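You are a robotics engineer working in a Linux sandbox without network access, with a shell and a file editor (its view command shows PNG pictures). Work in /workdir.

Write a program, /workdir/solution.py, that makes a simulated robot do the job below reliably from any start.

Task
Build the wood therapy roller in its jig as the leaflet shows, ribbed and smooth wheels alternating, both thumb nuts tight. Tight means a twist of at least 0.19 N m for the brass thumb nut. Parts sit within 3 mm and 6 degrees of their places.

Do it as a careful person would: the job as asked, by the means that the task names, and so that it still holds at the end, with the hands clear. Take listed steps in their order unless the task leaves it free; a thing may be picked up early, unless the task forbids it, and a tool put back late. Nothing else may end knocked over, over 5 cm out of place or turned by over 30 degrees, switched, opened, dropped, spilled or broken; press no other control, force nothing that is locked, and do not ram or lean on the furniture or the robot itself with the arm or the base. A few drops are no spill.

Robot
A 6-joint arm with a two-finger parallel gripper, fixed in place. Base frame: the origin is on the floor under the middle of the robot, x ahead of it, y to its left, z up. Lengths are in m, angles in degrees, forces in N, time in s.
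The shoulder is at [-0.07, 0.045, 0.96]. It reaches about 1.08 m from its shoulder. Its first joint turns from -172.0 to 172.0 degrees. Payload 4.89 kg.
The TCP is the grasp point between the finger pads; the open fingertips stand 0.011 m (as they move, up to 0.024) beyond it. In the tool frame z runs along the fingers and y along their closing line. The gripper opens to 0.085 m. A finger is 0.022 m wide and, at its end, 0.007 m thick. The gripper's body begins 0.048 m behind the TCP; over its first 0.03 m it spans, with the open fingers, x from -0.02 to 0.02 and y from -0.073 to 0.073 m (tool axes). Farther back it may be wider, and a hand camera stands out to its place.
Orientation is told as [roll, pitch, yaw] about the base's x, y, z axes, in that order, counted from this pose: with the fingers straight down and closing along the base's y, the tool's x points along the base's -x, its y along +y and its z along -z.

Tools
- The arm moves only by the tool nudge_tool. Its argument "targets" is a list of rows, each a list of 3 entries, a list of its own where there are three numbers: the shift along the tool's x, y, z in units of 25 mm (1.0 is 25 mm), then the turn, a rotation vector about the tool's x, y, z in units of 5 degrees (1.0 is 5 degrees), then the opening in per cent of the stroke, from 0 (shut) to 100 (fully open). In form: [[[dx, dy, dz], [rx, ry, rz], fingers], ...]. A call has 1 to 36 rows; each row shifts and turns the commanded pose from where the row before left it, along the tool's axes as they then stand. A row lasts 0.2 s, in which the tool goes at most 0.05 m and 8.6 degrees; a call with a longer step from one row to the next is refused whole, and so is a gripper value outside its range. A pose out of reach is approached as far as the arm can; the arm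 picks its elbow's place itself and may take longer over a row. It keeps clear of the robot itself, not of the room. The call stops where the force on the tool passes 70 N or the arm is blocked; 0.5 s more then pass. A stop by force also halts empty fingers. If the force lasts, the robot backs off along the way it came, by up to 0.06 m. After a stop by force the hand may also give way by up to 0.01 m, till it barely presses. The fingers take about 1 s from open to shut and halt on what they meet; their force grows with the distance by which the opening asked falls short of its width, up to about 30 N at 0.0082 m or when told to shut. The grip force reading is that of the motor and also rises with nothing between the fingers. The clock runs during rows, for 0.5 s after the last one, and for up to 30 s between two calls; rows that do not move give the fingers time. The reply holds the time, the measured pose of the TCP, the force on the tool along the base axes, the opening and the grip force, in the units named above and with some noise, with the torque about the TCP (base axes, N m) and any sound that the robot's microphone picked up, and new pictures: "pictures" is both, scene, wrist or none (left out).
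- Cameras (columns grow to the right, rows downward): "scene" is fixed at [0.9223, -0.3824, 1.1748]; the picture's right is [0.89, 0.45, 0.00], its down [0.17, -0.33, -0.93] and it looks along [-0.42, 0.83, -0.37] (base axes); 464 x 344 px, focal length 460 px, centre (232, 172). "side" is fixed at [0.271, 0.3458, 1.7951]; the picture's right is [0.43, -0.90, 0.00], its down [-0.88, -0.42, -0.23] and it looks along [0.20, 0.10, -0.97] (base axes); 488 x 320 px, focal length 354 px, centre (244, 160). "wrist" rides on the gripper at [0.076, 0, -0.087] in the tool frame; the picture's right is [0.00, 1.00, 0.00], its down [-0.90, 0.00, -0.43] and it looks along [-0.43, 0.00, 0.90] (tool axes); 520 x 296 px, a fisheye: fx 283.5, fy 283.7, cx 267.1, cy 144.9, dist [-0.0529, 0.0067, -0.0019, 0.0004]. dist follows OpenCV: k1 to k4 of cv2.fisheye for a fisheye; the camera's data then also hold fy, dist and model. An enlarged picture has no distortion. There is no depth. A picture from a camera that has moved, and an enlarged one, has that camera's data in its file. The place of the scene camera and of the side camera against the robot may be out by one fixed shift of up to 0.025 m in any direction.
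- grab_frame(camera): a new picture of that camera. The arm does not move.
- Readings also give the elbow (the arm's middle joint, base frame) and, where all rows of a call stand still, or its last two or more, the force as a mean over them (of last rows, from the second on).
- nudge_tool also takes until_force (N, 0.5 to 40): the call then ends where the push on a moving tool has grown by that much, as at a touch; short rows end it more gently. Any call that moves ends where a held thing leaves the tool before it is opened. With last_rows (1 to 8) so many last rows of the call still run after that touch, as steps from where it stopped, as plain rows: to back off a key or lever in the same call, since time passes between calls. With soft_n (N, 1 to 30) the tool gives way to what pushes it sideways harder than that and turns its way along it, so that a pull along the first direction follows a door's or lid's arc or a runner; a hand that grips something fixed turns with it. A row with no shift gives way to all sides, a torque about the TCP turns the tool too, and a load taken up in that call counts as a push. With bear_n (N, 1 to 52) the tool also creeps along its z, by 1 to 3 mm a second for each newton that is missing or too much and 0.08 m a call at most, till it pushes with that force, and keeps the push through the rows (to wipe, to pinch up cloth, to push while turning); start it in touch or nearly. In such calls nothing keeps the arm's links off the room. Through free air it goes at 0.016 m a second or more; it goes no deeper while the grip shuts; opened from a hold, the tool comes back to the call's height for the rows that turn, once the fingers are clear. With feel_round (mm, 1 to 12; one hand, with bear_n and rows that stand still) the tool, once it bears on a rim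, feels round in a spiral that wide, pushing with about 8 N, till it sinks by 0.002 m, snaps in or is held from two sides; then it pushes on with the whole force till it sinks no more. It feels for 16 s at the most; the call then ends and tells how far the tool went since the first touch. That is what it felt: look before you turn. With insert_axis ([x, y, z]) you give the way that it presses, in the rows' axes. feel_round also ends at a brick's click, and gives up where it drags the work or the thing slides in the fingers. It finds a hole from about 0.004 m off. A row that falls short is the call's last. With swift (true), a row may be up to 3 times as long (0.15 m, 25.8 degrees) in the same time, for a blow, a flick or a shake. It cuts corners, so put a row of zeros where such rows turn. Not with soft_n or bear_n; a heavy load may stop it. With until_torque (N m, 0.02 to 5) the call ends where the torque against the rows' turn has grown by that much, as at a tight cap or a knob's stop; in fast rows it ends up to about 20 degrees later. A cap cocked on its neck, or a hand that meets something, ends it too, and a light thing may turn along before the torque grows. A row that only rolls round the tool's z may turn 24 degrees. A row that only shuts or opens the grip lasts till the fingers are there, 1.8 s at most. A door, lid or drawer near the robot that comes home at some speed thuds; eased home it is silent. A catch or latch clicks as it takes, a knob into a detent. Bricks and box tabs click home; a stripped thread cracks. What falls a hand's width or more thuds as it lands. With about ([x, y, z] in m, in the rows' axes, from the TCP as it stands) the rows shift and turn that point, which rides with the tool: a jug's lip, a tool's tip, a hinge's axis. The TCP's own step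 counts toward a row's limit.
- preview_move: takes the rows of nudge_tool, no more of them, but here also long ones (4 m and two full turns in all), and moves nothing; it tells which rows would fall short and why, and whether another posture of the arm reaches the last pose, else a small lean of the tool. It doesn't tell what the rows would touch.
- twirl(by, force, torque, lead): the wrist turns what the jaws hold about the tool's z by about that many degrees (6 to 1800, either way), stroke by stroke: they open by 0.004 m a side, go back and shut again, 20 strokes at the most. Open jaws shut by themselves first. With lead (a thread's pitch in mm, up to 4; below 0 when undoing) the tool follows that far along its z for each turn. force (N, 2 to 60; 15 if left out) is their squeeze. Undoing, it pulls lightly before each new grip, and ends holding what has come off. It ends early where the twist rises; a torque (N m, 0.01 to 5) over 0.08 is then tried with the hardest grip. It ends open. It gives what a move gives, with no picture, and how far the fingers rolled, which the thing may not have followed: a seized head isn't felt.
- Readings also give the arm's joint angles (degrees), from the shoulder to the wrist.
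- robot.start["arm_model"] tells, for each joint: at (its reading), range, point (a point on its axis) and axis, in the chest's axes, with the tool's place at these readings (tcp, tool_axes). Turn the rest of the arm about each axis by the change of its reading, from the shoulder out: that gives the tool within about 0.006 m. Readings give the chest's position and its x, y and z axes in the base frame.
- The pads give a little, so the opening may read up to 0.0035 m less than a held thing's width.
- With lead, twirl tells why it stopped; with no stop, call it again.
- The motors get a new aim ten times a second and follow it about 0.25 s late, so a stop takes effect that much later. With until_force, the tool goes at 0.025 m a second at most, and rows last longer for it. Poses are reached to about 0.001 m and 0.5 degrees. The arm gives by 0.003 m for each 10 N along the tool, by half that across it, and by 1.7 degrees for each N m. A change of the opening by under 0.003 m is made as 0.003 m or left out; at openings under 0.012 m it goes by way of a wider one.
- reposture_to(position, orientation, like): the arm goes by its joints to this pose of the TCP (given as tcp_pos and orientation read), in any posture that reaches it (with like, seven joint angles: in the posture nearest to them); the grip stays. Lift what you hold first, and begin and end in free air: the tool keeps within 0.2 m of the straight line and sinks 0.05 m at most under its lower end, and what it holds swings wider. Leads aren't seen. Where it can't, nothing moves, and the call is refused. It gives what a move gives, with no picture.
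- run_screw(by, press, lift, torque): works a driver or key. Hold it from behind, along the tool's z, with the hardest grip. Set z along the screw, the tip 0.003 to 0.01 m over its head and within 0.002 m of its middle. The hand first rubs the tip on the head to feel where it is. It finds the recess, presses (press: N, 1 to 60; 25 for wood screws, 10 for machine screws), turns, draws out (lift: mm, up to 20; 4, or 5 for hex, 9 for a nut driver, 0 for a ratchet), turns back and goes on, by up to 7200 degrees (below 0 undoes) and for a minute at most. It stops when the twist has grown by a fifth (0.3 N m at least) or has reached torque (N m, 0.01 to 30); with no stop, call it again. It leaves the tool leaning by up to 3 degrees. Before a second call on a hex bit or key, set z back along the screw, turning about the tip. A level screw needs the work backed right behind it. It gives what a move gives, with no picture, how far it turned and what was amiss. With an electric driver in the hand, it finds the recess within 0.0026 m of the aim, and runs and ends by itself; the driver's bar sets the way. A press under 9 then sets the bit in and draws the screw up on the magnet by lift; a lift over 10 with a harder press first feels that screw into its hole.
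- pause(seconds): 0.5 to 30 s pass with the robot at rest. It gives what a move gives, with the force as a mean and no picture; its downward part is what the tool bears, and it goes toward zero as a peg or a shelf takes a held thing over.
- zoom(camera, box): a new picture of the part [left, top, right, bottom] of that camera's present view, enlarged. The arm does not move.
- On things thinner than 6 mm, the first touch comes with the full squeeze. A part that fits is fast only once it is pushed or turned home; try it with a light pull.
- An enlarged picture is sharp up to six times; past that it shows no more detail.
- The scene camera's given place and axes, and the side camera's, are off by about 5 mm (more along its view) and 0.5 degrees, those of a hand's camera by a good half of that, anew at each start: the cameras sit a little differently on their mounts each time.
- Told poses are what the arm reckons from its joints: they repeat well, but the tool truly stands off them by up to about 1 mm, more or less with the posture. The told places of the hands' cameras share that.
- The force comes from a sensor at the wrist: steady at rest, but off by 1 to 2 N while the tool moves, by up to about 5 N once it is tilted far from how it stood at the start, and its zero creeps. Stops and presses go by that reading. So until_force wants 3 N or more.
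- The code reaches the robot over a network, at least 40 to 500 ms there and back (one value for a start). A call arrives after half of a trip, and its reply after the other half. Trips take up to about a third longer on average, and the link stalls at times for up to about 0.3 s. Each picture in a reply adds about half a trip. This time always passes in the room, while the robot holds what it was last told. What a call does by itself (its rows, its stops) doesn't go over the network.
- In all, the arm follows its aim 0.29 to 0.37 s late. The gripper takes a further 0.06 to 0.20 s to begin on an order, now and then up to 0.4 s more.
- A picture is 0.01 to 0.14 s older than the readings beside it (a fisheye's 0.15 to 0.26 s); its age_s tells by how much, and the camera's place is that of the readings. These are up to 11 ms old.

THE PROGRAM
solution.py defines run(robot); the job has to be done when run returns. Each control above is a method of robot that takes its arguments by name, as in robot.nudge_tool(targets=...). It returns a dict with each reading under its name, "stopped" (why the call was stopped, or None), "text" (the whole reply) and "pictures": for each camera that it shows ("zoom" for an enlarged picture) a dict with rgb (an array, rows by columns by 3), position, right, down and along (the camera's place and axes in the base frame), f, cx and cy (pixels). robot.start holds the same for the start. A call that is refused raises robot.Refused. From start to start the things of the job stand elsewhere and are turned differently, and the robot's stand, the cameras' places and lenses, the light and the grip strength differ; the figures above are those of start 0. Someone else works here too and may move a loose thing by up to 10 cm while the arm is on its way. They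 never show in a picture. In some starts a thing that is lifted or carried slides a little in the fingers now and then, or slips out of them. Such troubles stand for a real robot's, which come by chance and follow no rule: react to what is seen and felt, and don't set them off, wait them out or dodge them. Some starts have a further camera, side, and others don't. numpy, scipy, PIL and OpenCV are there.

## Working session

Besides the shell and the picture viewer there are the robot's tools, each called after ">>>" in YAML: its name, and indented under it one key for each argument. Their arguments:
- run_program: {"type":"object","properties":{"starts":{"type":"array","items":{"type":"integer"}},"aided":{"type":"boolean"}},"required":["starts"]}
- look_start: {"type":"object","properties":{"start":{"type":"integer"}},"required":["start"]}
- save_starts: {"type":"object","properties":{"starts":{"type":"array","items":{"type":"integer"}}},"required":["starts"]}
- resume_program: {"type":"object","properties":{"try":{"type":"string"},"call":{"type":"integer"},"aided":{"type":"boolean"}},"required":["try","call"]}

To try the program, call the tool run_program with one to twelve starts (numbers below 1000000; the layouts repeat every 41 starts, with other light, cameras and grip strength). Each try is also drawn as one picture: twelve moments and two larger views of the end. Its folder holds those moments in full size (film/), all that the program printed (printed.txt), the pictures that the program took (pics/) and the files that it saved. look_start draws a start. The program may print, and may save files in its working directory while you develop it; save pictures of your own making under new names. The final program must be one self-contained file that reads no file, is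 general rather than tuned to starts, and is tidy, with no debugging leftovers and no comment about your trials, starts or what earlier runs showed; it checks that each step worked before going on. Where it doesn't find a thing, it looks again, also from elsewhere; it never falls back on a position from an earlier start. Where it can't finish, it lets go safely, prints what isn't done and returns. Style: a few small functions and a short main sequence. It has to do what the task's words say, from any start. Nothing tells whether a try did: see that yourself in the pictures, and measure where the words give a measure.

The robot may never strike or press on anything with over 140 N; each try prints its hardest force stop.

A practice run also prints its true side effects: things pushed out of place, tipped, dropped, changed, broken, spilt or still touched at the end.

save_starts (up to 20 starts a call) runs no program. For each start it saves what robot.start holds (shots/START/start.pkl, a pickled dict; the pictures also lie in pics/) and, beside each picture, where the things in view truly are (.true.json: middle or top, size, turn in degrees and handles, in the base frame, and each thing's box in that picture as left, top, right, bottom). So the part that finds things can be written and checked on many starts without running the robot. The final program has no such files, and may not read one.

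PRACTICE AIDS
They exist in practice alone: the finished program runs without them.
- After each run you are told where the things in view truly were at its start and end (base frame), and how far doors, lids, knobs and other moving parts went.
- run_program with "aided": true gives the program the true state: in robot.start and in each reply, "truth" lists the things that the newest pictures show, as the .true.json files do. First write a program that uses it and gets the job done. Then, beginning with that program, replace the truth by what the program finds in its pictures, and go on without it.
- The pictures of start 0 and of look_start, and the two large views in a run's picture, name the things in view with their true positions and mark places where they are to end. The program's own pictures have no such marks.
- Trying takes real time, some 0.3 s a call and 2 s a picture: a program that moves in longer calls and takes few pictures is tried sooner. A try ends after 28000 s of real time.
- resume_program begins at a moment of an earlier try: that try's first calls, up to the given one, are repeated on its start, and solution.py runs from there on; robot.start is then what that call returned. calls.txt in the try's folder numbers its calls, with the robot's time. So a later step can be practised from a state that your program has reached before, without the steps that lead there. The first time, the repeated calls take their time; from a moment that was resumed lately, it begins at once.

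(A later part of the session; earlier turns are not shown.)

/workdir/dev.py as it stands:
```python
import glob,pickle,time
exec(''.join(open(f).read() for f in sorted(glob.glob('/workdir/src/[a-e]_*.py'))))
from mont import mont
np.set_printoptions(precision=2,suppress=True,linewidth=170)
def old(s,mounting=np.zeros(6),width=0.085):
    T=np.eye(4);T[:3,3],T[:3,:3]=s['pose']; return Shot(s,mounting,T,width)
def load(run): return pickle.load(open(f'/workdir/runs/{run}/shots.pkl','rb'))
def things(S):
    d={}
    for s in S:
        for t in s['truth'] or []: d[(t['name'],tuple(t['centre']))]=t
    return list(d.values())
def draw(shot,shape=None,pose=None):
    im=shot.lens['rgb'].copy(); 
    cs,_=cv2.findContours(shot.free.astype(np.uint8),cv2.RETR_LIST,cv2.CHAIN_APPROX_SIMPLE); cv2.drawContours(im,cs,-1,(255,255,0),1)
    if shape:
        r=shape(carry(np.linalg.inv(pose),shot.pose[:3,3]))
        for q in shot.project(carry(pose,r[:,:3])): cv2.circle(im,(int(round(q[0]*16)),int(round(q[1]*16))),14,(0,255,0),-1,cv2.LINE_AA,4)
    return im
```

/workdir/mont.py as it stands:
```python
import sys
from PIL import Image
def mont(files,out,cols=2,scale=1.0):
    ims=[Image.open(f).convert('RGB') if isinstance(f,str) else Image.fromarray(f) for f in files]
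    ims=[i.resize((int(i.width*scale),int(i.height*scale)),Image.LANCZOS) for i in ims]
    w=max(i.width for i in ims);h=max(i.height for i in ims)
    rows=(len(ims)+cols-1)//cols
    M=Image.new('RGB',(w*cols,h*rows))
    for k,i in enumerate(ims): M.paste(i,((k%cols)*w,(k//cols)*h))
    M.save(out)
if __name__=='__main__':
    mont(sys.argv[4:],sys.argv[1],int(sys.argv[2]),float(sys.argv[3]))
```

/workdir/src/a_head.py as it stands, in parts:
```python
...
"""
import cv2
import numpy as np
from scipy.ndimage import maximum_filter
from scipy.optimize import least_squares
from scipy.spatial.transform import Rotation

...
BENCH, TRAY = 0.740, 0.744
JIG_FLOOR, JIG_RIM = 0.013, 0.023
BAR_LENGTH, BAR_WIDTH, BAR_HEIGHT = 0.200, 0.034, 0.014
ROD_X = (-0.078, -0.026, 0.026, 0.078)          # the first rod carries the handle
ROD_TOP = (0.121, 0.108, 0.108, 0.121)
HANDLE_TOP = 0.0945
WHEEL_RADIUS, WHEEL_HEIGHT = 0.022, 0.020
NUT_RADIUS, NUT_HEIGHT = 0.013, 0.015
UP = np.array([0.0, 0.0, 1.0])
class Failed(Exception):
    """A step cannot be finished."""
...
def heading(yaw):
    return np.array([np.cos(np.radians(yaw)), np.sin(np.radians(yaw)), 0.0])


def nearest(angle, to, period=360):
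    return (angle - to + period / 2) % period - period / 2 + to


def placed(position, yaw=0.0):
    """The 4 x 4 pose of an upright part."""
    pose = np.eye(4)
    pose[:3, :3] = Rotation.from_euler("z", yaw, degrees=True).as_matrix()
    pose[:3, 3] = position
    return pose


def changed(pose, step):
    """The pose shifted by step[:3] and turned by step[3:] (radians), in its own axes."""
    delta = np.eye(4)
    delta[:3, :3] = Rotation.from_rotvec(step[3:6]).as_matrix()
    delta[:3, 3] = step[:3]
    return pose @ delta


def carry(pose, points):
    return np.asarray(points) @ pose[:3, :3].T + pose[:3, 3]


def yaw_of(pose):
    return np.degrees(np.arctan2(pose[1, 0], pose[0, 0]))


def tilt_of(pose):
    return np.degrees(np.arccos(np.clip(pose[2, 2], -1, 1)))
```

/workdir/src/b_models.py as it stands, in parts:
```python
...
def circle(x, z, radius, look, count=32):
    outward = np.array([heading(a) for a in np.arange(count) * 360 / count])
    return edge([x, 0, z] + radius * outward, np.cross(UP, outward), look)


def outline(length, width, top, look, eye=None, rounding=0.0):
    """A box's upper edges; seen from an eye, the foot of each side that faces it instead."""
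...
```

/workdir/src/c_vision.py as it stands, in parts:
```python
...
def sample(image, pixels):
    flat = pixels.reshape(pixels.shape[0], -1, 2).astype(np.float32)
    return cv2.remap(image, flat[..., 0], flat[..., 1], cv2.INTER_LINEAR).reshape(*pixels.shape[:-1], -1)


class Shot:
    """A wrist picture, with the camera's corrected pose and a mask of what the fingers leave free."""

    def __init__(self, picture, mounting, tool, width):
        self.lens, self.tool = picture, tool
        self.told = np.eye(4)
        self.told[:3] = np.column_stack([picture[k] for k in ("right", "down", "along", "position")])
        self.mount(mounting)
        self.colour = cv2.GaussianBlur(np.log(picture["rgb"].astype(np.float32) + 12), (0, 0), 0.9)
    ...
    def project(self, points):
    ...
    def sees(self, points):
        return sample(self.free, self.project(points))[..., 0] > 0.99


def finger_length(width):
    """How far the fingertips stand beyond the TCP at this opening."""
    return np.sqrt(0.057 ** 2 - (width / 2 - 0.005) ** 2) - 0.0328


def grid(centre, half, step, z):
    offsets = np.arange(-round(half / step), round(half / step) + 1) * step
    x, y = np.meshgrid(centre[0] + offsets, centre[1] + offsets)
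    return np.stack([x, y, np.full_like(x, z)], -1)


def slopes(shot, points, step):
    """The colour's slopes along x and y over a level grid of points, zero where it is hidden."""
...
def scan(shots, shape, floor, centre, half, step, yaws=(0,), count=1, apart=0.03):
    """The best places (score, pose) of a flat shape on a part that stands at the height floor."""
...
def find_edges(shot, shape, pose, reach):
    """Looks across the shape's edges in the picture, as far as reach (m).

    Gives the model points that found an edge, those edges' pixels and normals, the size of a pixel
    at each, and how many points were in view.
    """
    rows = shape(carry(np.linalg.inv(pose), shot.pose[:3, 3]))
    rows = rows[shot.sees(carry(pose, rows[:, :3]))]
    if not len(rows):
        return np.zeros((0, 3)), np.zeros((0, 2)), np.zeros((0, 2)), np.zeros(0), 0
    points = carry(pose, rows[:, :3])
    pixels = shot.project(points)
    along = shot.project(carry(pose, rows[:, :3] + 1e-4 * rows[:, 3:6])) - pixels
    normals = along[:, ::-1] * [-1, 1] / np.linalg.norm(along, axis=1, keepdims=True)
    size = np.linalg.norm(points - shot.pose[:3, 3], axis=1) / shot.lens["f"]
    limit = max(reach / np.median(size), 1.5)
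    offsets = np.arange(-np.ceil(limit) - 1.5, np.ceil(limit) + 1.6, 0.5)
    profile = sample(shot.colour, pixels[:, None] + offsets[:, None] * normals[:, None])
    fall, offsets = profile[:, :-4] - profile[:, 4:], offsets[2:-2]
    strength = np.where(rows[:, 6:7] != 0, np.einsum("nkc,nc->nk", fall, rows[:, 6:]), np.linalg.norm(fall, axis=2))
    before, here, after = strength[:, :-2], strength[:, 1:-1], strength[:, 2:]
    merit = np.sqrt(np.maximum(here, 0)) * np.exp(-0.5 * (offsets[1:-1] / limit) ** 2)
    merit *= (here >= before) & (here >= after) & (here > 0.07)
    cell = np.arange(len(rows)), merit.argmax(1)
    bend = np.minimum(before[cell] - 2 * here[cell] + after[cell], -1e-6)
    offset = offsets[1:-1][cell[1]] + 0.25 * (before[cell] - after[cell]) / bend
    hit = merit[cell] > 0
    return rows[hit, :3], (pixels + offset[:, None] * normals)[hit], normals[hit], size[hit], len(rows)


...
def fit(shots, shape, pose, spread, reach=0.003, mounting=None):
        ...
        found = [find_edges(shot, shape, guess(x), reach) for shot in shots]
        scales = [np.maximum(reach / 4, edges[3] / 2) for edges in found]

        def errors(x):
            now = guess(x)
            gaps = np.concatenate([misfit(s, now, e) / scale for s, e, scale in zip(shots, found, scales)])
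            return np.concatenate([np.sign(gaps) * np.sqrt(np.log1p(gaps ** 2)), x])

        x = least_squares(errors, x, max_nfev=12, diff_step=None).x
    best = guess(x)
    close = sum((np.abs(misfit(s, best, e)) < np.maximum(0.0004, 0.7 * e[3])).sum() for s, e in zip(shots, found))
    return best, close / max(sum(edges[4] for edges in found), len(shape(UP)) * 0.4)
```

View /workdir/tmp/a.png

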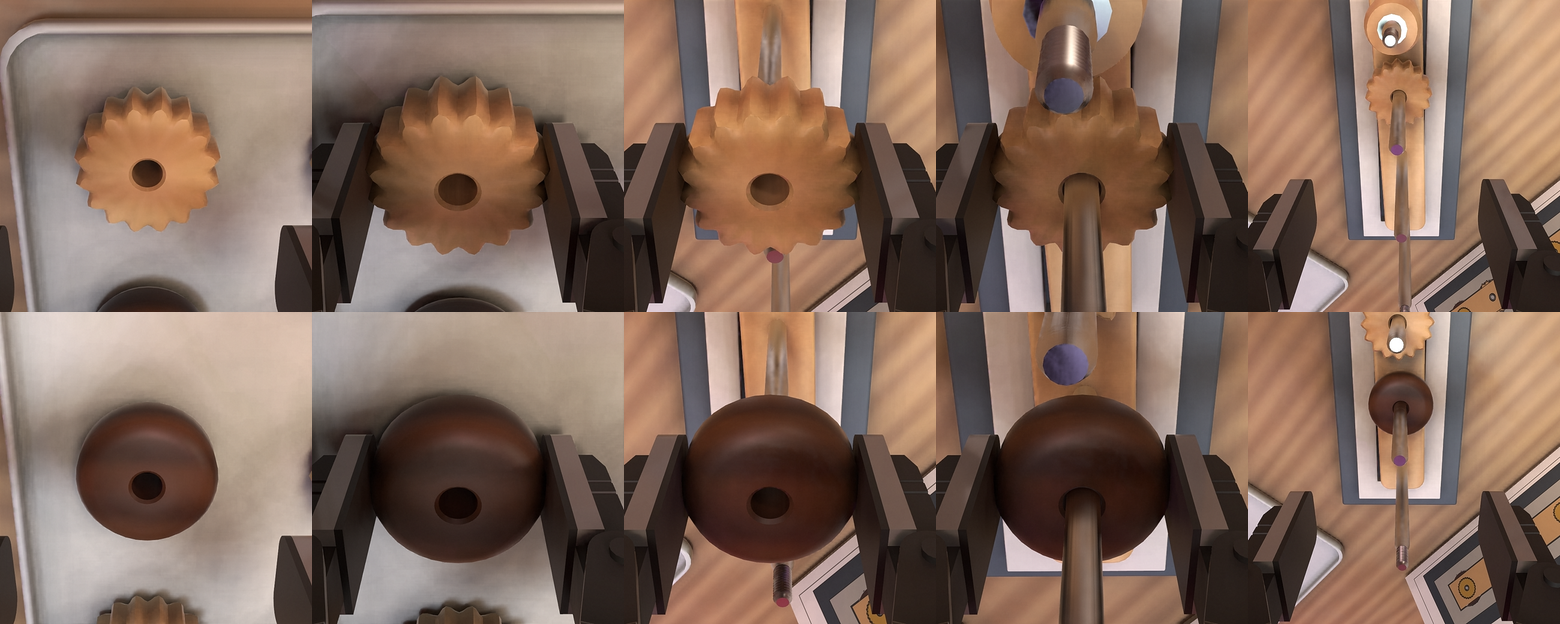

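```bash
cd /workdir && cat > t6.py <<'E'
from dev import *
def ribs(shots,pose):
    out=[]
    for shot in shots:
        ring=carry(pose,np.array([circle(0,z,r,ANY,96)[:,:3] for z,r in((0.016,0.0205),(0.016,0.018))]))
        if shot.sees(ring).mean()<0.9: continue
        v=sample(shot.colour,shot.project(ring))
        F=np.linalg.norm(np.abs(np.fft.rfft(v,axis=1)),axis=2)/48
        out.append(F[:,16].max())
    return out
def bright(shots,pose):
    ring=carry(pose,circle(0,0.019,0.012,ANY)[:,:3])
    return [np.median(sample(s.colour,s.project(ring))[:,0],0).mean() for s in shots if s.sees(ring).all()]
for st in (0,1,2,3,7,10,12,16):
    S=load(f'005_start{st}'); T=things(S)
    V=[old(s) for s in S if s['tag']=='survey']
    s,p=scan(V,jig_shape,BENCH,(0.65,0.45),0.5,0.002,range(0,180,2))[0]
    m=np.zeros(6); J=[old(s) for s in S if s['tag']=='jig']
    p,q=fit(V+J,jig_shape,p,(5,5,0.01,0.01,0.01,3),0.008,m)
    rim=carry(p,outline(0.219,0.052,JIG_RIM,ANY)[:,:3])
    print(st,'white',[round(float(np.median(sample(s.colour,s.project(rim))[:,0].mean(1))),2) for s in V+J])
    C=scan(V,wheel_shape,0.743,(0.65,0.45),0.5,0.0015,count=12,apart=0.02)
    R={'r':[],'s':[]}
    for sc,w in C:
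        t=min(T,key=lambda t:np.linalg.norm(np.array(t['centre'][:2])-w[:2,3]))
        R[t['name'][0]].append((np.mean(ribs(V,w)),np.mean(bright(V,w)),np.ptp(bright(V,w))))
    for k in R: print('  ',k,*np.array(R[k]).T)
E
python t6.py; python - <<'E'
import json,glob,numpy as np
for s in range(20):
    T={}
    for f in glob.glob(f'/workdir/shots/{s}/pics/*.true.json'):
        d=json.load(open(f)); d=d if isinstance(d,list) else d.get('things',d)
        for t in d: T[(t['name'],tuple(t['centre']))]=t
    j=[t for t in T.values() if 'jig' in t['name']][0]; c=np.array(j['centre'][:2])-[0.06,0]; u=np.array([np.cos(np.radians(j['yaw'])),np.sin(np.radians(j['yaw']))])
    r=lambda n:[round(float(np.linalg.norm(np.array(t['centre'][:2])-[0.06,0])),3) for t in T.values() if n in t['name']]
    print(s,'jig yaw',j['yaw'],'far stud %.3f'%max(np.linalg.norm(c+0.078*u),np.linalg.norm(c-0.078*u)),'frame',r('frame'),'bar',r('bar'),'nut',r('nut'),'far wheels',sorted(r('wheel'))[-3:],set(t['name'] for t in T.values())-{'roller jig','roller frame','side bar','brass thumb nut','ribbed pale wheel','smooth dark wheel'})
E
```

```text
0 jig yaw 172.0 far stud 0.792 frame [0.735] bar [0.761] nut [0.752] far wheels [0.838, 0.861, 0.94] set()
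1 jig yaw -48.0 far stud 0.762 frame [0.849] bar [0.876] nut [0.87] far wheels [0.861, 0.872, 0.959] set()
2 jig yaw -53.0 far stud 0.717 frame [0.779] bar [0.809] nut [0.804] far wheels [0.835, 0.841, 0.92] set()
3 jig yaw 70.0 far stud 0.846 frame [0.864] bar [0.902] nut [0.906] far wheels [0.917, 0.921, 1.008] set()
4 jig yaw 22.0 far stud 0.729 frame [0.756] bar [0.782] nut [0.772] far wheels [0.765, 0.798, 0.874] set()
5 jig yaw -170.0 far stud 0.783 frame [0.817] bar [0.842] nut [0.831] far wheels [0.885, 0.887, 0.908] set()
6 jig yaw -43.0 far stud 0.701 frame [0.751] bar [0.76] nut [0.732] far wheels [0.832, 0.875, 0.931] set()
7 jig yaw -124.0 far stud 0.804 frame [0.82] bar [0.859] nut [0.865] far wheels [0.832, 0.834, 0.892] set()
8 jig yaw -140.0 far stud 0.732 frame [0.77] bar [0.775] nut [0.746] far wheels [0.822, 0.862, 0.927] set()
9 jig yaw 14.0 far stud 0.817 frame [0.752] bar [0.777] nut [0.766] far wheels [0.871, 0.887, 0.908] set()
10 jig yaw -124.0 far stud 0.896 frame [0.893] bar [0.888] nut [0.85] far wheels [0.918, 0.931, 0.98] set()
11 jig yaw -132.0 far stud 0.805 frame [0.754] bar [0.785] nut [0.782] far wheels [0.877, 0.892, 0.913] set()
12 jig yaw 40.0 far stud 0.848 frame [0.847] bar [0.866] nut [0.851] far wheels [0.863, 0.883, 0.962] set()
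13 jig yaw -159.0 far stud 0.896 frame [0.876] bar [0.891] nut [0.868] far wheels [0.923, 0.925, 0.955] set()
14 jig yaw 130.0 far stud 0.711 frame [0.736] bar [0.769] nut [0.768] far wheels [0.838, 0.866, 0.924] set()
15 jig yaw 78.0 far stud 0.818 frame [0.809] bar [0.846] nut [0.849] far wheels [0.875, 0.878, 0.889] set()
16 jig yaw -140.0 far stud 0.814 frame [0.844] bar [0.847] nut [0.814] far wheels [0.816, 0.895, 0.966] set()
17 jig yaw -135.0 far stud 0.806 frame [0.813] bar [0.853] nut [0.861] far wheels [0.876, 0.895, 0.939] set()
18 jig yaw 50.0 far stud 0.853 frame [0.858] bar [0.901] nut [0.912] far wheels [0.91, 0.93, 0.931] set()
19 jig yaw 33.0 far stud 0.766 frame [0.75] bar [0.773] nut [0.76] far wheels [0.822, 0.838, 0.865] set()Traceback (most recent call last):
  File "/workdir/t6.py", line 21, in <module>
    print(st,'white',[round(float(np.median(sample(s.colour,s.project(rim))[:,0].mean(1))),2) for s in V+J])
                                            ~~~~~~~~~~~~~~~~~~~~~~~~~~~~~~~~~~~~~~~~~^^^
    rcount = _count_reduce_items(arr, axis, keepdims=keepdims, where=where)
    items *= arr.shape[mu.normalize_axis_index(ax, arr.ndim)]
                       ~~~~~~~~~~~~~~~~~~~~~~~^^^^^^^^^^^^^^
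numpy.exceptions.AxisError: axis 1 is out of bounds for array of dimension 1
```

```bash
cd /workdir && sed -i 's/s.project(ring))\[:,0\],0)/s.project(ring)),0)/; s/s.project(rim))\[:,0\].mean/s.project(rim)).mean/' t6.py && python t6.py
```

```text
0 white [5.59, 5.59, 5.53, 5.34, 5.36, 5.3]
   r [0.02 0.05 0.04 0.02 0.02 0.03] [5.37 5.35 5.37 5.32 5.36 5.41] [0.11 0.19 0.17 0.11 0.08 0.09]
   s [0.01 0.01 0.01 0.   0.   0.  ] [4.62 4.71 4.7  4.59 4.44 4.65] [0.06 0.17 0.07 0.13 0.07 0.08]
1 white [5.51, 5.57, 5.45, 5.2, 5.23, 5.28]
   r [0.02 0.01 0.01 0.02 0.02 0.01] [5.29 5.29 5.21 5.3  5.33 5.25] [0.13 0.12 0.17 0.18 0.09 0.17]
   s [0.01 0.01 0.01 0.   0.   0.  ] [4.59 4.62 4.45 4.54 4.55 4.38] [0.14 0.04 0.09 0.12 0.06 0.13]
2 white [5.59, 5.59, 5.5, 5.34, 5.41, 5.31]
   r [0.01 0.   0.03 0.02 0.01 0.  ] [5.36 5.34 5.26 5.31 5.34 5.32] [0.16 0.11 0.   0.   0.17 0.1 ]
   s [0. 0. 0. 0. 0. 0.] [4.72 4.68 4.65 4.65 4.54 4.62] [0.11 0.19 0.15 0.17 0.12 0.  ]
3 white [5.45, 5.42, 5.42, 5.15, 5.18, 5.09]
   r [0.02 0.01 0.01 0.   0.02 0.01] [5.22 5.19 5.21 5.18 5.25 5.18] [0.06 0.04 0.06 0.01 0.05 0.04]
   s [0.01 0.   0.01 0.   0.   0.  ] [4.52 4.47 4.42 4.4  4.36 4.32] [0.02 0.13 0.02 0.01 0.1  0.02]
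7 white [5.51, 5.5, 5.43, 5.2, 5.22, 5.15]
   r [0.02 0.03 0.05 0.02 0.03 0.03] [5.21 5.23 5.26 5.22 5.26 5.28] [0.14 0.1  0.06 0.09 0.1  0.13]
   s [0.01 0.01 0.01 0.01 0.01 0.  ] [4.55 4.52 4.57 4.44 4.54 4.46] [0.08 0.05 0.16 0.09 0.19 0.22]
10 white [5.55, 5.42, 5.51, 5.22, 5.23, 5.15]
   r [0.02 0.01 0.01 0.02 0.   0.01] [5.27 5.26 5.21 5.27 5.26 5.26] [0.2  0.21 0.21 0.19 0.03 0.08]
   s [0.   0.   0.01 0.   0.   0.  ] [4.5  4.51 4.58 4.49 4.44 4.32] [0.03 0.23 0.02 0.04 0.19 0.12]
12 white [5.51, 5.58, 5.5, 5.31, 5.27, 5.28]
   r [0.   0.02 0.02 0.   0.01 0.02] [5.24 5.34 5.32 5.24 5.34 5.38] [0.06 0.09 0.05 0.03 0.1  0.05]
   s [0. 0. 0. 0. 0. 0.] [4.62 4.68 4.49 4.56 4.56 4.48] [0.05 0.04 0.08 0.02 0.01 0.09]
16 white [5.49, 5.54, 5.38, 5.18, 5.15, 5.15]
   r [0.03 0.01 0.03 0.01 0.02 0.  ] [5.29 5.26 5.28 5.1  5.29 5.21] [0.09 0.12 0.14 0.   0.16 0.11]
   s [0.01 0.   0.   0.01 0.   0.01] [4.49 4.55 4.58 4.47 4.46 4.46] [0.01 0.09 0.13 0.09 0.06 0.15]
```

```bash
cd /workdir && python - <<'E'
import pickle,numpy as np
np.set_printoptions(precision=4,suppress=True,linewidth=200)
for s in (0,1,5,10,13):
    d=pickle.load(open(f'shots/{s}/start.pkl','rb'))
    if s==0: print(d.keys(), d['arm_model'], {k:v for k,v in d['pictures']['wrist'].items() if k!='rgb'})
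    m=d['arm_model']; print(s,d['tcp_pos'],d['orientation'],d.get('chest position'),[j['point'] for j in m['joints'][:2]] if 'joints' in m else None)
E
sed -n '/^def run/,$p' runs/005_start0/solution.py
```

```text
dict_keys(['stopped', 'text', 'clock', 'tcp_pos', 'orientation', 'force', 'wrist_torque', 'grip_width', 'gripper_force', 'joint angles', 'elbow', 'chest position', 'chest axes', 'pictures', 'arm_model']) {'at': [70.86, -8.74, 0.0, 109.72, 101.04, 90.04, 70.82], 'range': [[-170.0, 170.0], [-95.0, 112.0], [0.0, 0.0], [2.0, 164.0], [-66.0, 273.0], [-170.0, 170.0], [-175.0, 175.0]], 'point': [[0.06, 0.0, 0.0], [-0.0704, 0.0453, 0.0], [-0.0704, 0.0453, 0.0], [0.0322, -0.0587, 0.4201], [0.1584, 0.3048, 0.3454], [0.0384, 0.3465, 0.3454], [0.0713, 0.441, 0.2456]], 'axis': [[0.0, 0.0, 1.0], [-0.9447, 0.328, 0.0], [0.0, 0.0, 0.0], [-0.9447, 0.328, 0.0], [0.9447, -0.328, 0.0], [-0.328, -0.9447, -0.0012], [0.0011, 0.0009, -1.0]], 'slides': [False, False, False, False, False, False, False], 'tcp': [0.0715, 0.4411, 0.1035], 'tool_axes': [[-1.0, -0.0006, -0.0011], [-0.0006, 1.0, 0.0009], [0.0011, 0.0009, -1.0]]} {'position': array([-0.0055,  0.4415,  1.1505]), 'right': array([-0.0004,  1.    ,  0.0008]), 'down': array([0.9018, 0.    , 0.4319]), 'along': array([ 0.4319,  0.0009, -0.9018]), 'f': 283.5, 'cx': 267.1, 'cy': 144.9, 'fy': 283.7, 'dist': array([-0.0529,  0.0067, -0.0019,  0.0004]), 'model': 'fisheye', 'age_s': 0.232}
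0 [0.0714, 0.4411, 1.0636] [0.1, -0.1, 0.0] [0.0001, 0.0, 0.9599] None
1 [0.2524, 0.5458, 1.0544] [0.0, 0.0, 0.0] [-0.0, -0.0002, 0.96] None
5 [0.5135, 0.224, 1.0121] [0.0, 0.1, 0.0] [0.0, 0.0, 0.9599] None
10 [0.3743, 0.4546, 1.0565] [0.0, 0.0, 0.0] [0.0, -0.0, 0.96] None
13 [0.2771, 0.39, 1.0547] [0.0, 0.0, 0.0] [-0.0001, -0.0001, 0.96] None
def run(robot):
    a=A(robot); s=robot.start
    for az in (35,15,55):
        a.go(0.66*u(az)+[0.06,0,1.08],ori(az)); r=a.snap('survey')
        if az==35: T=r
    jig=thing(T,'roller jig')[0]; fr=thing(T,'roller frame')[0]; bar=thing(T,'side bar')[0]
    c=np.array(jig['centre']); c[2]=0.763; y0=near(jig['yaw'],35)
    for yaw,h,b in ((y0,0.17,0.0),(y0+90,0.13,0.01),(y0-90,0.13,0.01)):
        a.go(c-b*u(yaw)+h*Z,ori(yaw)); zoom_at(a,c,0.125,'jig')
    c=np.array(fr['centre']); y=fr['yaw']
    a.go([*c[:2],0.98]-0.03*u(y),ori(y)); zoom_at(a,c,0.12,'frame')
    a.go([*c[:2],0.96]-0.04*u(y),ori(y-70)); zoom_at(a,c,0.12,'frame')
    c=np.array(bar['centre'])
    a.go([*c[:2],0.93]-0.03*u(y),ori(y)); zoom_at(a,c,0.12,'bar')
    c=c+0.056*u(y-90)
    a.go([*c[:2],0.92]-0.03*u(y),ori(y)); zoom_at(a,c,0.07,'nuts')
    a.go([0.6,0.4,1.0],ori(38))
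    ws=[t for t in a.snap('mid')['truth'] if 'wheel' in t['name']]
    ws.sort(key=lambda t:t['centre'][2])
    for w in (ws[0],ws[-1]):
        c=np.array(w['centre']); a.go([*c[:2],0.87],ori(45)); zoom_at(a,c,0.06,'wheel')
    a.save()
```

```bash
cd /workdir && python - <<'E'
import re
s=open('src/c_vision.py').read()
old=s[s.index('class Shot:'):s.index('def finger_length')]
new='''def camera_pose(picture):
    pose = np.eye(4)
    pose[:3] = np.column_stack([picture[key] for key in ("right", "down", "along", "position")])
    return pose


def project(lens, camera, points):
    x, y, z = np.moveaxis((points - camera[:3, 3]) @ camera[:3, :3], -1, 0)
    scale = 1 / np.maximum(z, 1e-3)
    if "dist" in lens:
        radius = np.maximum(np.hypot(x, y), 1e-9)
        angle = np.arctan2(radius, z)
        scale = angle * np.polyval([*lens["dist"][::-1], 1], angle ** 2) / radius
    return np.stack([lens["f"] * x * scale + lens["cx"] - 0.5,
                     lens.get("fy", lens["f"]) * y * scale + lens["cy"] - 0.5], -1)


class Shot:
    """A wrist picture, with the camera's corrected pose and a mask of what the fingers leave free."""

    def __init__(self, picture, mounting, tool, width):
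        self.lens, self.tool = picture, tool
        self.mount(mounting)
        self.colour = cv2.GaussianBlur(np.log(picture["rgb"].astype(np.float32) + 12), (0, 0), 0.9)
        self.free = np.zeros(self.colour.shape[:2], np.float32)
        self.free[3:-3, 3:-3] = 1
        gap, tip = width / 2 - 0.001, finger_length(width)
        for side in (1, -1):
            for half, thick, back, front in ((0.013, 0.011, -0.02, tip + 0.001), (0.017, 0.034, -0.05, tip - 0.034)):
                corners = [[x, side * y, z] for x in (-half, half) for y in (gap, gap + thick) for z in (back, front)]
                hull = cv2.convexHull(np.round(self.project(carry(tool, corners))).astype(np.int32))
                cv2.fillConvexPoly(self.free, hull, 0)

    def mount(self, mounting):
        self.pose = changed(camera_pose(self.lens), mounting)

    def project(self, points):
        return project(self.lens, self.pose, points)

    def sees(self, points):
        return sample(self.free, self.project(points))[..., 0] > 0.99


'''
s=s.replace(old,new).replace(', diff_step=None','')
s+='''

def colours(shots, points):
    """The log colours at these points, from each shot that shows nearly all of them."""
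    return [sample(shot.colour, shot.project(points)) for shot in shots if shot.sees(points).mean() > 0.8]


def paleness(shots, wheel):
    rings = colours(shots, carry(wheel, circle(0, 0.019, 0.012, ANY)[:, :3]))
    return np.median(rings) if rings else 0.0


def ribbing(shots, wheel):
    """How strongly the colour round a wheel's rim swings with its sixteen ribs."""
    rims = carry(wheel, np.array([circle(0, 0.016, radius, ANY, 96)[:, :3] for radius in (0.018, 0.0205)]))
    swings = [np.linalg.norm(np.fft.rfft(ring, axis=1)[:, 16], axis=1).max() / 48 for ring in colours(shots, rims)]
    return max(swings, default=0.0)


def clutter(shots, part, width, yaws):
    """For each yaw of the hand, how much there is to see where its fingers would come down."""
    step, totals = 0.001, np.zeros(len(yaws))
    points = grid(part[:2, 3], width / 2 + 0.03, step, TRAY + 0.008)
    offsets = points - part[:3, 3]
    for shot in shots:
        (gx, gy), free = slopes(shot, points, step)
        edges = np.clip(np.sqrt(gx ** 2 + gy ** 2).max(2) - 0.06, 0, 0.2)
        for k, yaw in enumerate(yaws):
            along, across = np.abs(offsets @ heading(yaw)), np.abs(offsets @ heading(yaw + 90)) - width / 2
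            totals[k] += edges[(along < 0.016) & (across > 0.005) & (across < 0.021)].sum()
    return totals / len(shots)
'''
open('src/c_vision.py','w').write(s)
s=open('src/a_head.py').read()
s=s.replace('import cv2\n','from dataclasses import dataclass\n\nimport cv2\n').replace('import Rotation','import Rotation, Slerp').replace('import numpy as np\n','import numpy as np\nfrom numpy.linalg import inv, norm\n')
s=s.replace('''def carry(pose''','''def raised(pose, height):
    return placed(height * UP) @ pose


def carry(pose''')
open('src/a_head.py','w').write(s)
for f in ('a_head','b_models','c_vision'):
    s=open(f'src/{f}.py').read().replace('np.linalg.norm','norm').replace('np.linalg.inv','inv'); open(f'src/{f}.py','w').write(s)
E
cat > src/d_arm.py <<'E'


# ---------------------------------------------------------------- the arm

CLEAR = 0.92        # with the TCP this high, the hand and what it carries pass over the rods
STROKE = 0.085


def hand(position, yaw, lean=0.0):
    """A pose of the tool: fingers down, leaning toward the heading yaw, the camera behind them."""
    return changed(placed(position, yaw), [0, 0, 0, 0, np.radians(180 - lean), 0])


class Arm:
    """Moves the tool between poses and takes pictures; held is a carried part's pose in the tool."""

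    def __init__(self, robot):
        self.robot, self.opening, self.mounting = robot, STROKE, np.zeros(6)
        self.held, self.held_width = None, 0.0
        self.read(robot.start)
        self.pivot = np.array([*robot.start["arm_model"]["point"][0][:2], 0.0])
        self.lens = robot.start["pictures"]["wrist"]
        self.eye = inv(self.tool) @ camera_pose(self.lens)

    def read(self, reply):
        self.reply, self.width = reply, reply["grip_width"]
        self.tool = placed(reply["tcp_pos"])
        self.tool[:3, :3] = Rotation.from_euler("xyz", reply["orientation"], degrees=True).as_matrix() * [-1, 1, -1]
        if self.held is not None and self.width < self.held_width - 0.007:
            self.held = None
            raise Failed("it slipped out of the fingers")

    def azimuth(self, pose):
        x, y, _ = pose[:3, 3] - self.pivot
        return np.degrees(np.arctan2(y, x))

    def distance(self, pose):
        return norm((pose[:3, 3] - self.pivot)[:2])

    def outward(self, pose, by):
        return placed(by * heading(self.azimuth(pose))) @ pose

    def row(self, shift=(0, 0, 0), turn=(0, 0, 0)):
        return [[float(v) / 0.025 for v in shift], [float(v) / 5 for v in turn], 100 * self.opening / STROKE]

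    def path(self, start, goal, step=0.04, turn=7.5):
        """Rows from pose to pose that begin and end gently and keep the last joint within its range."""
        yaws = [nearest(yaw_of(pose) + 180, self.azimuth(pose) - 9) for pose in (start, goal)]
        leans = Rotation.from_matrix([(placed(0, -yaw) @ pose)[:3, :3] for yaw, pose in zip(yaws, (start, goal))])
        shift = goal[:3, 3] - start[:3, 3]
        angle = abs(yaws[1] - yaws[0]) + np.degrees((leans[0].inv() * leans[1]).magnitude())
        count = int(np.ceil(max(norm(shift) / step, angle / turn, 0.1)))
        shares = [1.0] if count == 1 else [*(np.arange(count) + 0.5) / count, 1.0]
        rows, last = [], start
        for share, lean in zip(shares, Slerp([0, 1], leans)(shares).as_matrix()):
            pose = placed(start[:3, 3] + share * shift, yaws[0] + share * (yaws[1] - yaws[0]))
            pose[:3, :3] = pose[:3, :3] @ lean
            delta, last = inv(last) @ pose, pose
            rows.append(self.row(delta[:3, 3], Rotation.from_matrix(delta[:3, :3]).as_rotvec(degrees=True)))
        return rows

    def reaches(self, pose):
        if self.distance(pose) < 0.85:
            return True
        rows = self.path(self.tool, self.outward(pose, -0.1), 1, 90)
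        rows += self.path(self.outward(pose, -0.1), self.outward(pose, 0.004), 1, 90)
        return "every row is in reach" in self.robot.preview_move(targets=rows)["text"]

    def within_reach(self, pose):
        while not self.reaches(pose):
            pose = self.outward(pose, -0.012)
        return pose

    def move(self, *goals, step=0.04, **options):
        """Goes through these poses; tells whether it got there without a stop."""
        rows = [row for start, goal in zip((self.tool, *goals), goals) for row in self.path(start, goal, step)]
        rows.append(self.row())
        for first in range(0, len(rows), 36):
            self.read(self.robot.nudge_tool(targets=rows[first:first + 36], **options))
            if self.reply["stopped"]:
                return False
        return True

    def ease(self, goal, force=5):
        """Goes slowly and stops at a touch; tells whether it got there."""
        return self.move(goal, step=0.01, until_force=force)

    def above(self, pose):
        """The pose drawn back along the fingers until they are clear of everything."""
        return self.within_reach(changed(pose, [0, 0, max(CLEAR - pose[2, 3], 0) / pose[2, 2], 0, 0, 0]))

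    def travel(self, goal):
        way = [self.above(self.tool)] if self.tool[2, 3] < CLEAR - 0.005 else []
        way += [self.above(goal)] if goal[2, 3] < CLEAR else []
        if not self.move(*way, goal):
            raise Failed("the arm met something on its way")

    def grip(self, opening):
        self.held, self.opening = None, min(opening, STROKE)
        self.read(self.robot.nudge_tool(targets=[self.row()]))

    def shot(self, reply):
        picture = next(iter(reply["pictures"].values()))
        return Shot(picture, self.mounting, camera_pose(picture) @ inv(self.eye), self.width)

    def snap(self):
        return self.shot(self.robot.grab_frame(camera="wrist"))

    def zoom(self, point, radius):
        camera = changed(self.tool @ self.eye, self.mounting)
        size = np.array(self.lens["rgb"].shape[1::-1])
        middle = np.clip(project(self.lens, camera, point), 20, size - 20)
        half = self.lens["f"] * radius / norm(point - camera[:3, 3])
        box = np.clip([middle - half, middle + half], 0, size).astype(int).ravel().tolist()
        return self.shot(self.robot.zoom(camera="wrist", box=box))

    def view(self, point, radius, yaw, aside=0.0, height=CLEAR, angle=26):
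        """Goes to look down at a point, at this angle from the vertical, and takes a close picture."""
        back = (height - self.eye[2, 3] - point[2]) * np.tan(np.radians(angle)) - self.eye[0, 3]
        place = [point[0], point[1], height] - back * heading(yaw) + aside * heading(yaw + 90)
        self.travel(self.within_reach(hand(place, yaw)))
        return self.zoom(point, radius)
E
cat > src/e_job.py <<'E'


# ---------------------------------------------------------------- finding and taking parts

@dataclass(frozen=True)
class Kind:
    name: str
    coarse: object      # its shape for a search from afar
    shape: object       # its shape from close by
    radius: float       # how much of the scene a close picture of it has to show
    height: float
    width: float        # between the fingers
    hold: float         # where the pads press, above its underside
    beyond: float       # how far the fingertips reach past that
    round: bool = True


FRAME = Kind("frame", wooden_base_shape, frame_shape, 0.125, 0.108, 0.060, 0.092, 0.014, round=False)
BAR = Kind("side bar", bar_shape, bar_shape, 0.125, BAR_HEIGHT, BAR_WIDTH, 0.007, 0.0045, round=False)
RIBBED = Kind("ribbed wheel", wheel_shape, bore_shape, 0.06, WHEEL_HEIGHT, 0.044, 0.010, 0.006)
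SMOOTH = Kind("smooth wheel", wheel_shape, bore_shape, 0.06, WHEEL_HEIGHT, 0.043, 0.010, 0.006)
NUT = Kind("thumb nut", nut_shape, nut_shape, 0.05, NUT_HEIGHT, 2 * NUT_RADIUS, 0.0075, 0.005)

AREA = (0.65, 0.45), 0.5        # the middle and half the side of the square that is searched
FLAT = 0.05, 0.05               # the spread in tilt of a part that lies on its underside


class Cell:
    """The arm and what is known about the bench."""

    def __init__(self, robot):
        self.arm = Arm(robot)
        self.views, self.stock, self.surveys = [], {}, 0
        self.jig = self.frame = None
        self.spots = []


def survey(cell):
    """Takes new pictures of the whole bench, each time from somewhat different places."""
    arm = cell.arm
    distance, azimuths = ((0.66, (55, 35, 15)), (0.58, (68, 45, 24, 3)), (0.74, (60, 42, 26, 10)))[cell.surveys % 3]
    arm.grip(STROKE)
    cell.views, cell.stock, cell.surveys = [], {}, cell.surveys + 1
    for azimuth in sorted(azimuths, reverse=arm.azimuth(arm.tool) > 35):
        arm.travel(hand(arm.pivot + distance * heading(azimuth) + 1.08 * UP, azimuth))
        cell.views.append(arm.snap())


def in_jig(cell, pose):
    x, y, _ = carry(inv(cell.jig), pose[:3, 3])
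    return abs(x) < 0.11 and abs(y) < 0.025


def candidates(cell, kind):
    """Where the survey's pictures may show this kind of part, the most promising place first."""
    views = cell.views
    if kind.round:
        found = scan(views, kind.coarse, TRAY - 0.001, *AREA, 0.001 if kind is NUT else 0.0015, count=16, apart=0.018)
        found = [(score, pose) for score, pose in found if score > 0.45]
    else:
        found = scan(views, kind.coarse, TRAY, *AREA, 0.002, range(0, 180, 2), 5, 0.02)
        found = [fit(views, kind.shape, pose @ placed(0, turn), (4, 4, 2, *FLAT, 2), 0.005)[::-1]
                 for _, pose in found for turn in ((0, 180) if kind is FRAME else (0,))]

    def rank(score, pose):
        if kind not in (RIBBED, SMOOTH):
            return -score
        other_kind = (paleness(views, pose) > 4.92) != (kind is RIBBED)
        return cell.arm.distance(pose) + 2 * other_kind + (score < 0.6)

    return [pose for _, pose in sorted(found, key=lambda item: rank(*item)) if not in_jig(cell, pose)]


def inspect(cell, kind, guess):
    """Looks closely from two sides; gives the part's pose and the pictures, or None if it is not there."""
    arm = cell.arm
    yaw = grip_yaws(arm, kind, guess)[0]
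    middle = guess[:3, 3] + kind.height / (1 if kind.round else 2) * UP
    height = CLEAR if kind.round else CLEAR + 0.04
    shots = [arm.view(middle, kind.radius, yaw, aside, height) for aside in (0.04, -0.04)]
    if kind.round:
        found = scan(shots, kind.shape, TRAY - 0.002, guess[:2, 3], 0.03, 0.0004)
        if not found:
            return None
        guess = found[0][1]
    pose, quality = fit(shots, kind.shape, guess, (4, 4, 3, *FLAT, 0.01 if kind.round else 2), 0.002 if kind.round else 0.005)
    if quality < 0.55 or kind in (RIBBED, SMOOTH) and (ribbing(shots, pose) > 0.03) != (kind is RIBBED):
        return None
    return pose, shots


def locate(cell, kind):
    for _ in range(4):
        if kind not in cell.stock:
            cell.stock[kind] = candidates(cell, kind)
        for _ in range(min(2, len(cell.stock[kind]))):
            found = inspect(cell, kind, cell.stock[kind].pop(0))
            if found:
                return found
        survey(cell)
    raise Failed(f"no {kind.name} is to be seen")


def grip_yaws(arm, kind, pose):
    """The yaws at which the hand can take the part, the easiest first."""
    ahead = arm.azimuth(pose)
    if kind.round:
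        return sorted(ahead + np.arange(-90, 91, 10), key=lambda yaw: abs(yaw - ahead))
    return [nearest(yaw_of(pose) + 90 * (kind is FRAME), ahead, 180)]


def grasp_pose(arm, kind, pose, yaw):
    """The most upright pose of the tool, at this yaw, that reaches the part."""
    for lean in range(0, 43, 6):
        pads = hand(pose[:3, 3] + kind.hold * UP, yaw, lean)
        tool = changed(pads, [-0.011 * np.sin(np.radians(lean)), 0, kind.beyond - finger_length(kind.width), 0, 0, 0])
        if arm.reaches(raised(tool, 0.04)):
            return tool
    return None


def grasp(cell, kind, pose, shots):
    """Takes a part that has just been inspected, and lifts it a little."""
    arm = cell.arm
    yaws = grip_yaws(arm, kind, pose)
    if kind.round:
        turns = np.abs(np.array(yaws) - yaws[0])
        costs = clutter(shots, pose, kind.width, yaws) + turns * (0.01 if arm.distance(pose) < 0.9 else 0.1)
        yaws = [yaws[k] for k in np.argsort(costs)]
    yaw, tool = next(((yaw, tool) for yaw in yaws if (tool := grasp_pose(arm, kind, pose, yaw)) is not None), (0, None))
    if tool is None:
        raise Failed(f"the {kind.name} is out of reach")
    arm.opening = kind.width + 0.014
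    arm.travel(raised(tool, 0.04))
    if not (arm.ease(raised(tool, 0.015)) and arm.ease(tool)):
        raise Failed(f"the fingers met something beside the {kind.name}")
    arm.grip(0)
    if abs(arm.width - kind.width) > 0.004:
        raise Failed(f"the fingers missed the {kind.name}")
    arm.held_width = arm.width
    arm.held = inv(arm.tool) @ (placed(pose[:3, 3], yaw) if kind.round else pose)
    arm.held[1, 3] = 0
    measure_held(arm, kind, (2, 1, 0.2, *FLAT, 0.01 if kind.round else 1))
    arm.move(raised(arm.tool, 0.03), step=0.015)


def measure_held(arm, kind, spread, reach=0.002):
    """Measures how the part sits in the fingers."""
    middle = carry(arm.tool @ arm.held, kind.height / (1 if kind.round else 2) * UP)
    shot = arm.zoom(middle, 0.035 if kind.round else kind.radius)
    pose, quality = fit([shot], kind.shape, shot.tool @ arm.held, spread, reach)
    arm.held = inv(shot.tool) @ pose
    return quality


def set_down(cell, kind):
    """Puts the held round part on the nearest free spot that the upright hand can reach."""
    arm = cell.arm
    spot = min(cell.spots, key=lambda spot: norm(spot - arm.tool[:3, 3]))
    pose = placed(spot, arm.azimuth(placed(spot)))
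    arm.travel(raised(pose, 0.03) @ inv(arm.held))
    arm.ease(raised(pose, -0.004) @ inv(arm.held))
    arm.grip(kind.width + 0.014)
    arm.move(raised(arm.tool, 0.03), step=0.015)
    return pose


def fetch(cell, kind):
    arm = cell.arm
    pose, shots = locate(cell, kind)
    grasp(cell, kind, pose, shots)
    if arm.distance(pose) < 0.87:
        cell.spots.append(pose[:3, 3])
    if kind.round and arm.tool[2, 2] > -0.999:
        found = inspect(cell, kind, set_down(cell, kind))
        if not found:
            raise Failed(f"the {kind.name} is not where it was put down")
        grasp(cell, kind, *found)


# ---------------------------------------------------------------- the steps

def find_jig(cell):
    """Finds the jig, and calibrates the camera's mounting on it."""
    arm = cell.arm
    survey(cell)
    for _, guess in scan(cell.views, jig_shape, BENCH, *AREA, 0.002, range(0, 180, 2), 2):
        middle, ahead = guess[:3, 3] + JIG_RIM * UP, arm.azimuth(guess)
        shots = [arm.view(middle, 0.13, ahead + turn, 0, height, 18) for turn, height in ((-90, CLEAR), (0, 0.96), (90, CLEAR))]
        cell.jig, quality = fit(cell.views + shots, jig_shape, guess, (5, 5, 0.01, 0.01, 0.01, 3), 0.008, arm.mounting)
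        if quality > 0.6:
            return
    raise Failed("the jig is not to be seen")


def measure_frame(cell, shots, spread=(1.5, 1.5, 0.2, *FLAT, 0.6)):
    cell.frame, quality = fit(shots, uprights_shape, cell.frame, spread, 0.002)
    return quality


def facing_out(arm, target):
    """The target, turned end for end if the hand comes to it more easily that way."""
    tool = target @ inv(arm.held)
    return target if abs(nearest(yaw_of(tool) + 180 - arm.azimuth(tool), 0)) <= 90 else target @ placed(0, 180)


def lower(cell, kind, target, entry):
    """Brings the held part over its place and lowers it; gives how far above the place it stopped."""
    arm = cell.arm
    arm.travel(raised(target, entry + 0.02) @ inv(arm.held))
    measure_held(arm, kind, (4, 4, 0.2, *FLAT, 0.01) if kind.round else (4, 4, 6, 2, 2, 2), 0.004)
    arm.snap()
    arm.ease(raised(target, entry + 0.008) @ inv(arm.held))
    arm.ease(raised(target, entry + 0.002) @ inv(arm.held))
    arm.ease(raised(target, -0.003) @ inv(arm.held), 6)
    return (arm.tool @ arm.held)[2, 3] - target[2, 3]


def release(arm, kind):
    arm.grip(kind.width + 0.012)
    arm.move(arm.above(arm.tool))


def seat_frame(cell):
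    arm = cell.arm
    fetch(cell, FRAME)
    cell.frame = facing_out(arm, raised(cell.jig, JIG_FLOOR))
    if lower(cell, FRAME, cell.frame, JIG_RIM - JIG_FLOOR) > 0.003:
        raise Failed("the frame does not go into the jig")
    release(arm, FRAME)
    yaw = grip_yaws(arm, FRAME, cell.frame)[0]
    shots = [arm.view(cell.frame[:3, 3] + 0.07 * UP, 0.11, yaw, aside, 0.96) for aside in (0.04, -0.04)]
    measure_frame(cell, shots, (2, 2, 3, 1, 1, 1))


def thread_wheel(cell, layer, rod):
    arm = cell.arm
    kind = RIBBED if (layer + rod) % 2 else SMOOTH
    fetch(cell, kind)
    seat = BAR_HEIGHT + layer * WHEEL_HEIGHT
    depth = max(seat, ROD_TOP[rod] - 0.062)
    target = facing_out(arm, cell.frame @ placed([ROD_X[rod], 0, depth]))
    if lower(cell, kind, target, ROD_TOP[rod] - depth) > 0.003:
        raise Failed("the wheel does not go down its rod")
    release(arm, kind)
    measure_frame(cell, [arm.zoom(cell.frame[:3, 3] + 0.1 * UP, 0.11)])


def lay_bar(cell):
    arm = cell.arm
    fetch(cell, BAR)
    target = facing_out(arm, raised(cell.frame, HANDLE_TOP))
    if lower(cell, BAR, target, ROD_TOP[0] - HANDLE_TOP) > 0.003:
        raise Failed("the side bar does not go down the rods")
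    release(arm, BAR)
    measure_frame(cell, [arm.zoom(cell.frame[:3, 3] + 0.1 * UP, 0.11)])


def tighten_nut(cell, rod):
    arm = cell.arm
    fetch(cell, NUT)
    target = facing_out(arm, cell.frame @ placed([ROD_X[rod], 0, ROD_TOP[rod] - 0.003]))
    lower(cell, NUT, target, 0.003)
    arm.held = None
    for _ in range(5):
        arm.read(arm.robot.twirl(by=1800, force=15, torque=0.3, lead=1.0))
        arm.zoom(arm.tool[:3, 3] - 0.01 * UP, 0.04)
        if "twist" in arm.reply["text"]:
            break
    release(arm, NUT)


def run(robot):
    cell = Cell(robot)
    try:
        find_jig(cell)
        seat_frame(cell)
        for layer in range(4):
            for rod in (1, 2, 3):
                thread_wheel(cell, layer, rod)
        lay_bar(cell)
        for rod in (0, 3):
            tighten_nut(cell, rod)
    except (Failed, robot.Refused) as trouble:
        print("Not done:", trouble)
E
cat > devhook.py <<'E'


# ================= development hooks
import pickle, time, traceback, inspect as _inspect
np.set_printoptions(precision=2,suppress=True,linewidth=200)
_L=open('log.txt','w'); _FITS=[]; _T={'n':0,'truth':[]}
def log(*a): print(*a,file=_L,flush=True)
def _p(p): return '[%.1f %.1f %.1f y%.1f t%.1f]'%(*(p[:3,3]*1e3),yaw_of(p),tilt_of(p))
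class _Robot:
    def __init__(s,r): s._r=r; s.start=r.start; s.Refused=r.Refused
    def __getattr__(s,name):
        def f(**k):
            r=getattr(s._r,name)(**k); _T['n']+=1
            if r.get('truth') and r.get('pictures'): _T['truth']=r['truth']
            for p in (r.get('pictures') or {}).values(): p['n']=_T['n']
            if name=='nudge_tool':
                log('    #%d t%.0f rows%d g%.0f %s -> %s %s w%.1f F%s %s'%(_T['n'],r['clock'],len(k['targets']),k['targets'][-1][2],' '.join(f'{a}={b}' for a,b in k.items() if a!='targets'),(np.array(r['tcp_pos'])*1e3).round(1),r['orientation'],r['grip_width']*1e3,r['force'],(r['stopped'] or '')[:150]),*[l for l in r['text'].split('\n') if any(w in l for w in('sound','heard','short','felt','feel'))])
            elif name in('twirl','pause'): log('    #%d'%_T['n'],name,k,' | '.join(l for l in r['text'].split('\n') if not l.startswith(('chest','elbow','joint'))))
            return r
        return f
def _near(p):
    if not _T['truth']: return ''
    t=min(_T['truth'],key=lambda t:norm(np.array(t['centre'][:2])-p[:2,3])+abs(t['foot_top_z'][0]-p[2,3]))
    return 'true %s d=%s dz=%.1f yaw%.0f tilt%.0f'%(t['name'],((p[:2,3]-t['centre'][:2])*1e3).round(1),(p[2,3]-t['foot_top_z'][0])*1e3,t['yaw'],t['tilt'])
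_fit=fit
def fit(shots,shape,pose,spread,reach=0.003,mounting=None):
    p,q=_fit(shots,shape,pose,spread,reach,mounting)
    who=_inspect.stack(0)[1].function
    if who not in('candidates','<listcomp>'):
        d=inv(pose)@p
        log('  fit',who,shape.__name__,[s.lens['n'] for s in shots],_p(p),'q%.2f'%q,'step',(d[:3,3]*1e3).round(1),_near(p),*([] if mounting is None else [mounting[:3]*1e3,np.degrees(mounting[3:])]))
        _FITS.append(dict(who=who,shape=shape.__name__,n=[s.lens['n'] for s in shots],prior=pose,spread=spread,reach=reach,pose=p,q=q,truth=_T['truth']))
    return p,q
_SHOTS={}
_init=Shot.__init__
def _shot(s,picture,mounting,tool,width):
    _init(s,picture,mounting,tool,width); _SHOTS[picture['n']]=dict({k:v for k,v in picture.items() if k!='rgb'},tool=tool,width=width,mounting=mounting)
Shot.__init__=_shot
def _wrap(name,show=None):
    f=globals().get(name)
    if f is None: return
    def g(*a,**k):
        if not show: log(name,*[getattr(x,'name',x) for x in a if isinstance(x,(int,Kind))])
        try: r=f(*a,**k)
        except Failed as e: log('!! FAILED in',name,':',e); raise
        if show: log('  ',name,show(r))
        return r
    globals()[name]=g
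for _n in 'survey find_jig seat_frame thread_wheel lay_bar tighten_nut set_down'.split(): _wrap(_n)
_wrap('ribbing',lambda r:'%.3f'%r); _wrap('clutter',lambda r:r.round(0)); _wrap('lower',lambda r:r)
_wrap('candidates',lambda r:[(round(p[0,3]*1e3),round(p[1,3]*1e3)) for p in r])
_run=run
def run(robot):
    t=time.time()
    try: _run(_Robot(robot))
    except Exception: log(traceback.format_exc()); print(traceback.format_exc()[-600:])
    log('cpu',time.process_time(),'real',time.time()-t)
    pickle.dump((_SHOTS,_FITS),open('meta.pkl','wb'))
E
cat > build.sh <<'E'
#!/bin/bash
cd /workdir
if [ "$1" = final ]; then cat src/[a-z]_*.py > solution.py; else cat src/[a-z]_*.py $1 devhook.py > solution.py; fi
python -m py_compile solution.py && wc -l solution.py
E
chmod +x build.sh; ./build.sh
```

```text
827 solution.py
```

>>> run_program:
  starts: [4]
  aided: true

```text
start 4: the program ran to its end; ended at 240 s after 118 calls; force stops 0; side effects: wr wheel is still touched; picture: runs/008_start4/film.png
truly, at the start (base frame, m): roller jig middle [0.59, 0.382, 0.751], turned 22.0 degrees; roller frame middle [0.782, 0.225, 0.805], turned 38.0 degrees; side bar middle [0.822, 0.174, 0.751], turned 38.0 degrees; ribbed pale wheel middle [0.37, 0.554, 0.754], turned -45.0 degrees; smooth dark wheel middle [0.265, 0.554, 0.754], turned -45.0 degrees; ribbed pale wheel middle [0.422, 0.711, 0.754], turned -45.0 degrees; smooth dark wheel middle [0.422, 0.606, 0.754], turned -45.0 degrees; ribbed pale wheel middle [0.37, 0.449, 0.754], turned -45.0 degrees; smooth dark wheel middle [0.473, 0.644, 0.754], turned -96.0 degrees; ribbed pale wheel middle [0.317, 0.501, 0.754], turned -45.0 degrees; smooth dark wheel middle [0.37, 0.658, 0.754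], turned -45.0 degrees; ribbed pale wheel middle [0.474, 0.554, 0.754], turned -45.0 degrees; smooth dark wheel middle [0.327, 0.598, 0.754], turned 143.0 degrees; ribbed pale wheel middle [0.55, 0.724, 0.75], turned 144.0 degrees; smooth dark wheel middle [0.422, 0.501, 0.754], turned -45.0 degrees; brass thumb nut middle [0.825, 0.105, 0.751], turned -52.0 degrees
truly, at the end (base frame, m): roller jig middle [0.59, 0.382, 0.751], turned 22.0 degrees; roller frame middle [0.591, 0.382, 0.816], turned -158.0 degrees; side bar middle [0.822, 0.174, 0.751], turned 38.0 degrees; ribbed pale wheel middle [0.615, 0.392, 0.779], turned -115.0 degrees; smooth dark wheel middle [0.567, 0.373, 0.779], turned -18.0 degrees; ribbed pale wheel middle [0.432, 0.682, 0.754], turned -43.0 degrees; smooth dark wheel middle [0.422, 0.606, 0.754], turned -45.0 degrees; ribbed pale wheel middle [0.37, 0.449, 0.754], turned -45.0 degrees; smooth dark wheel middle [0.473, 0.644, 0.754], turned -96.0 degrees; ribbed pale wheel middle [0.317, 0.501, 0.754], turned -45.0 degrees; smooth dark wheel middle [0.37, 0.658, 0.754], turned -45.0 degrees; ribbed pale wheel middle [0.519, 0.353, 0.779], turned -117.0 degrees; smooth dark wheel middle [0.327, 0.598, 0.754], turned 143.0 degrees; ribbed pale wheel middle [0.55, 0.724, 0.75], turned 144.0 degrees; smooth dark wheel middle [0.614, 0.391, 0.799], turned -126.0 degrees; brass thumb nut middle [0.825, 0.105, 0.751], turned -52.0 degrees
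Not done: the fingers met something beside the ribbed wheel
```

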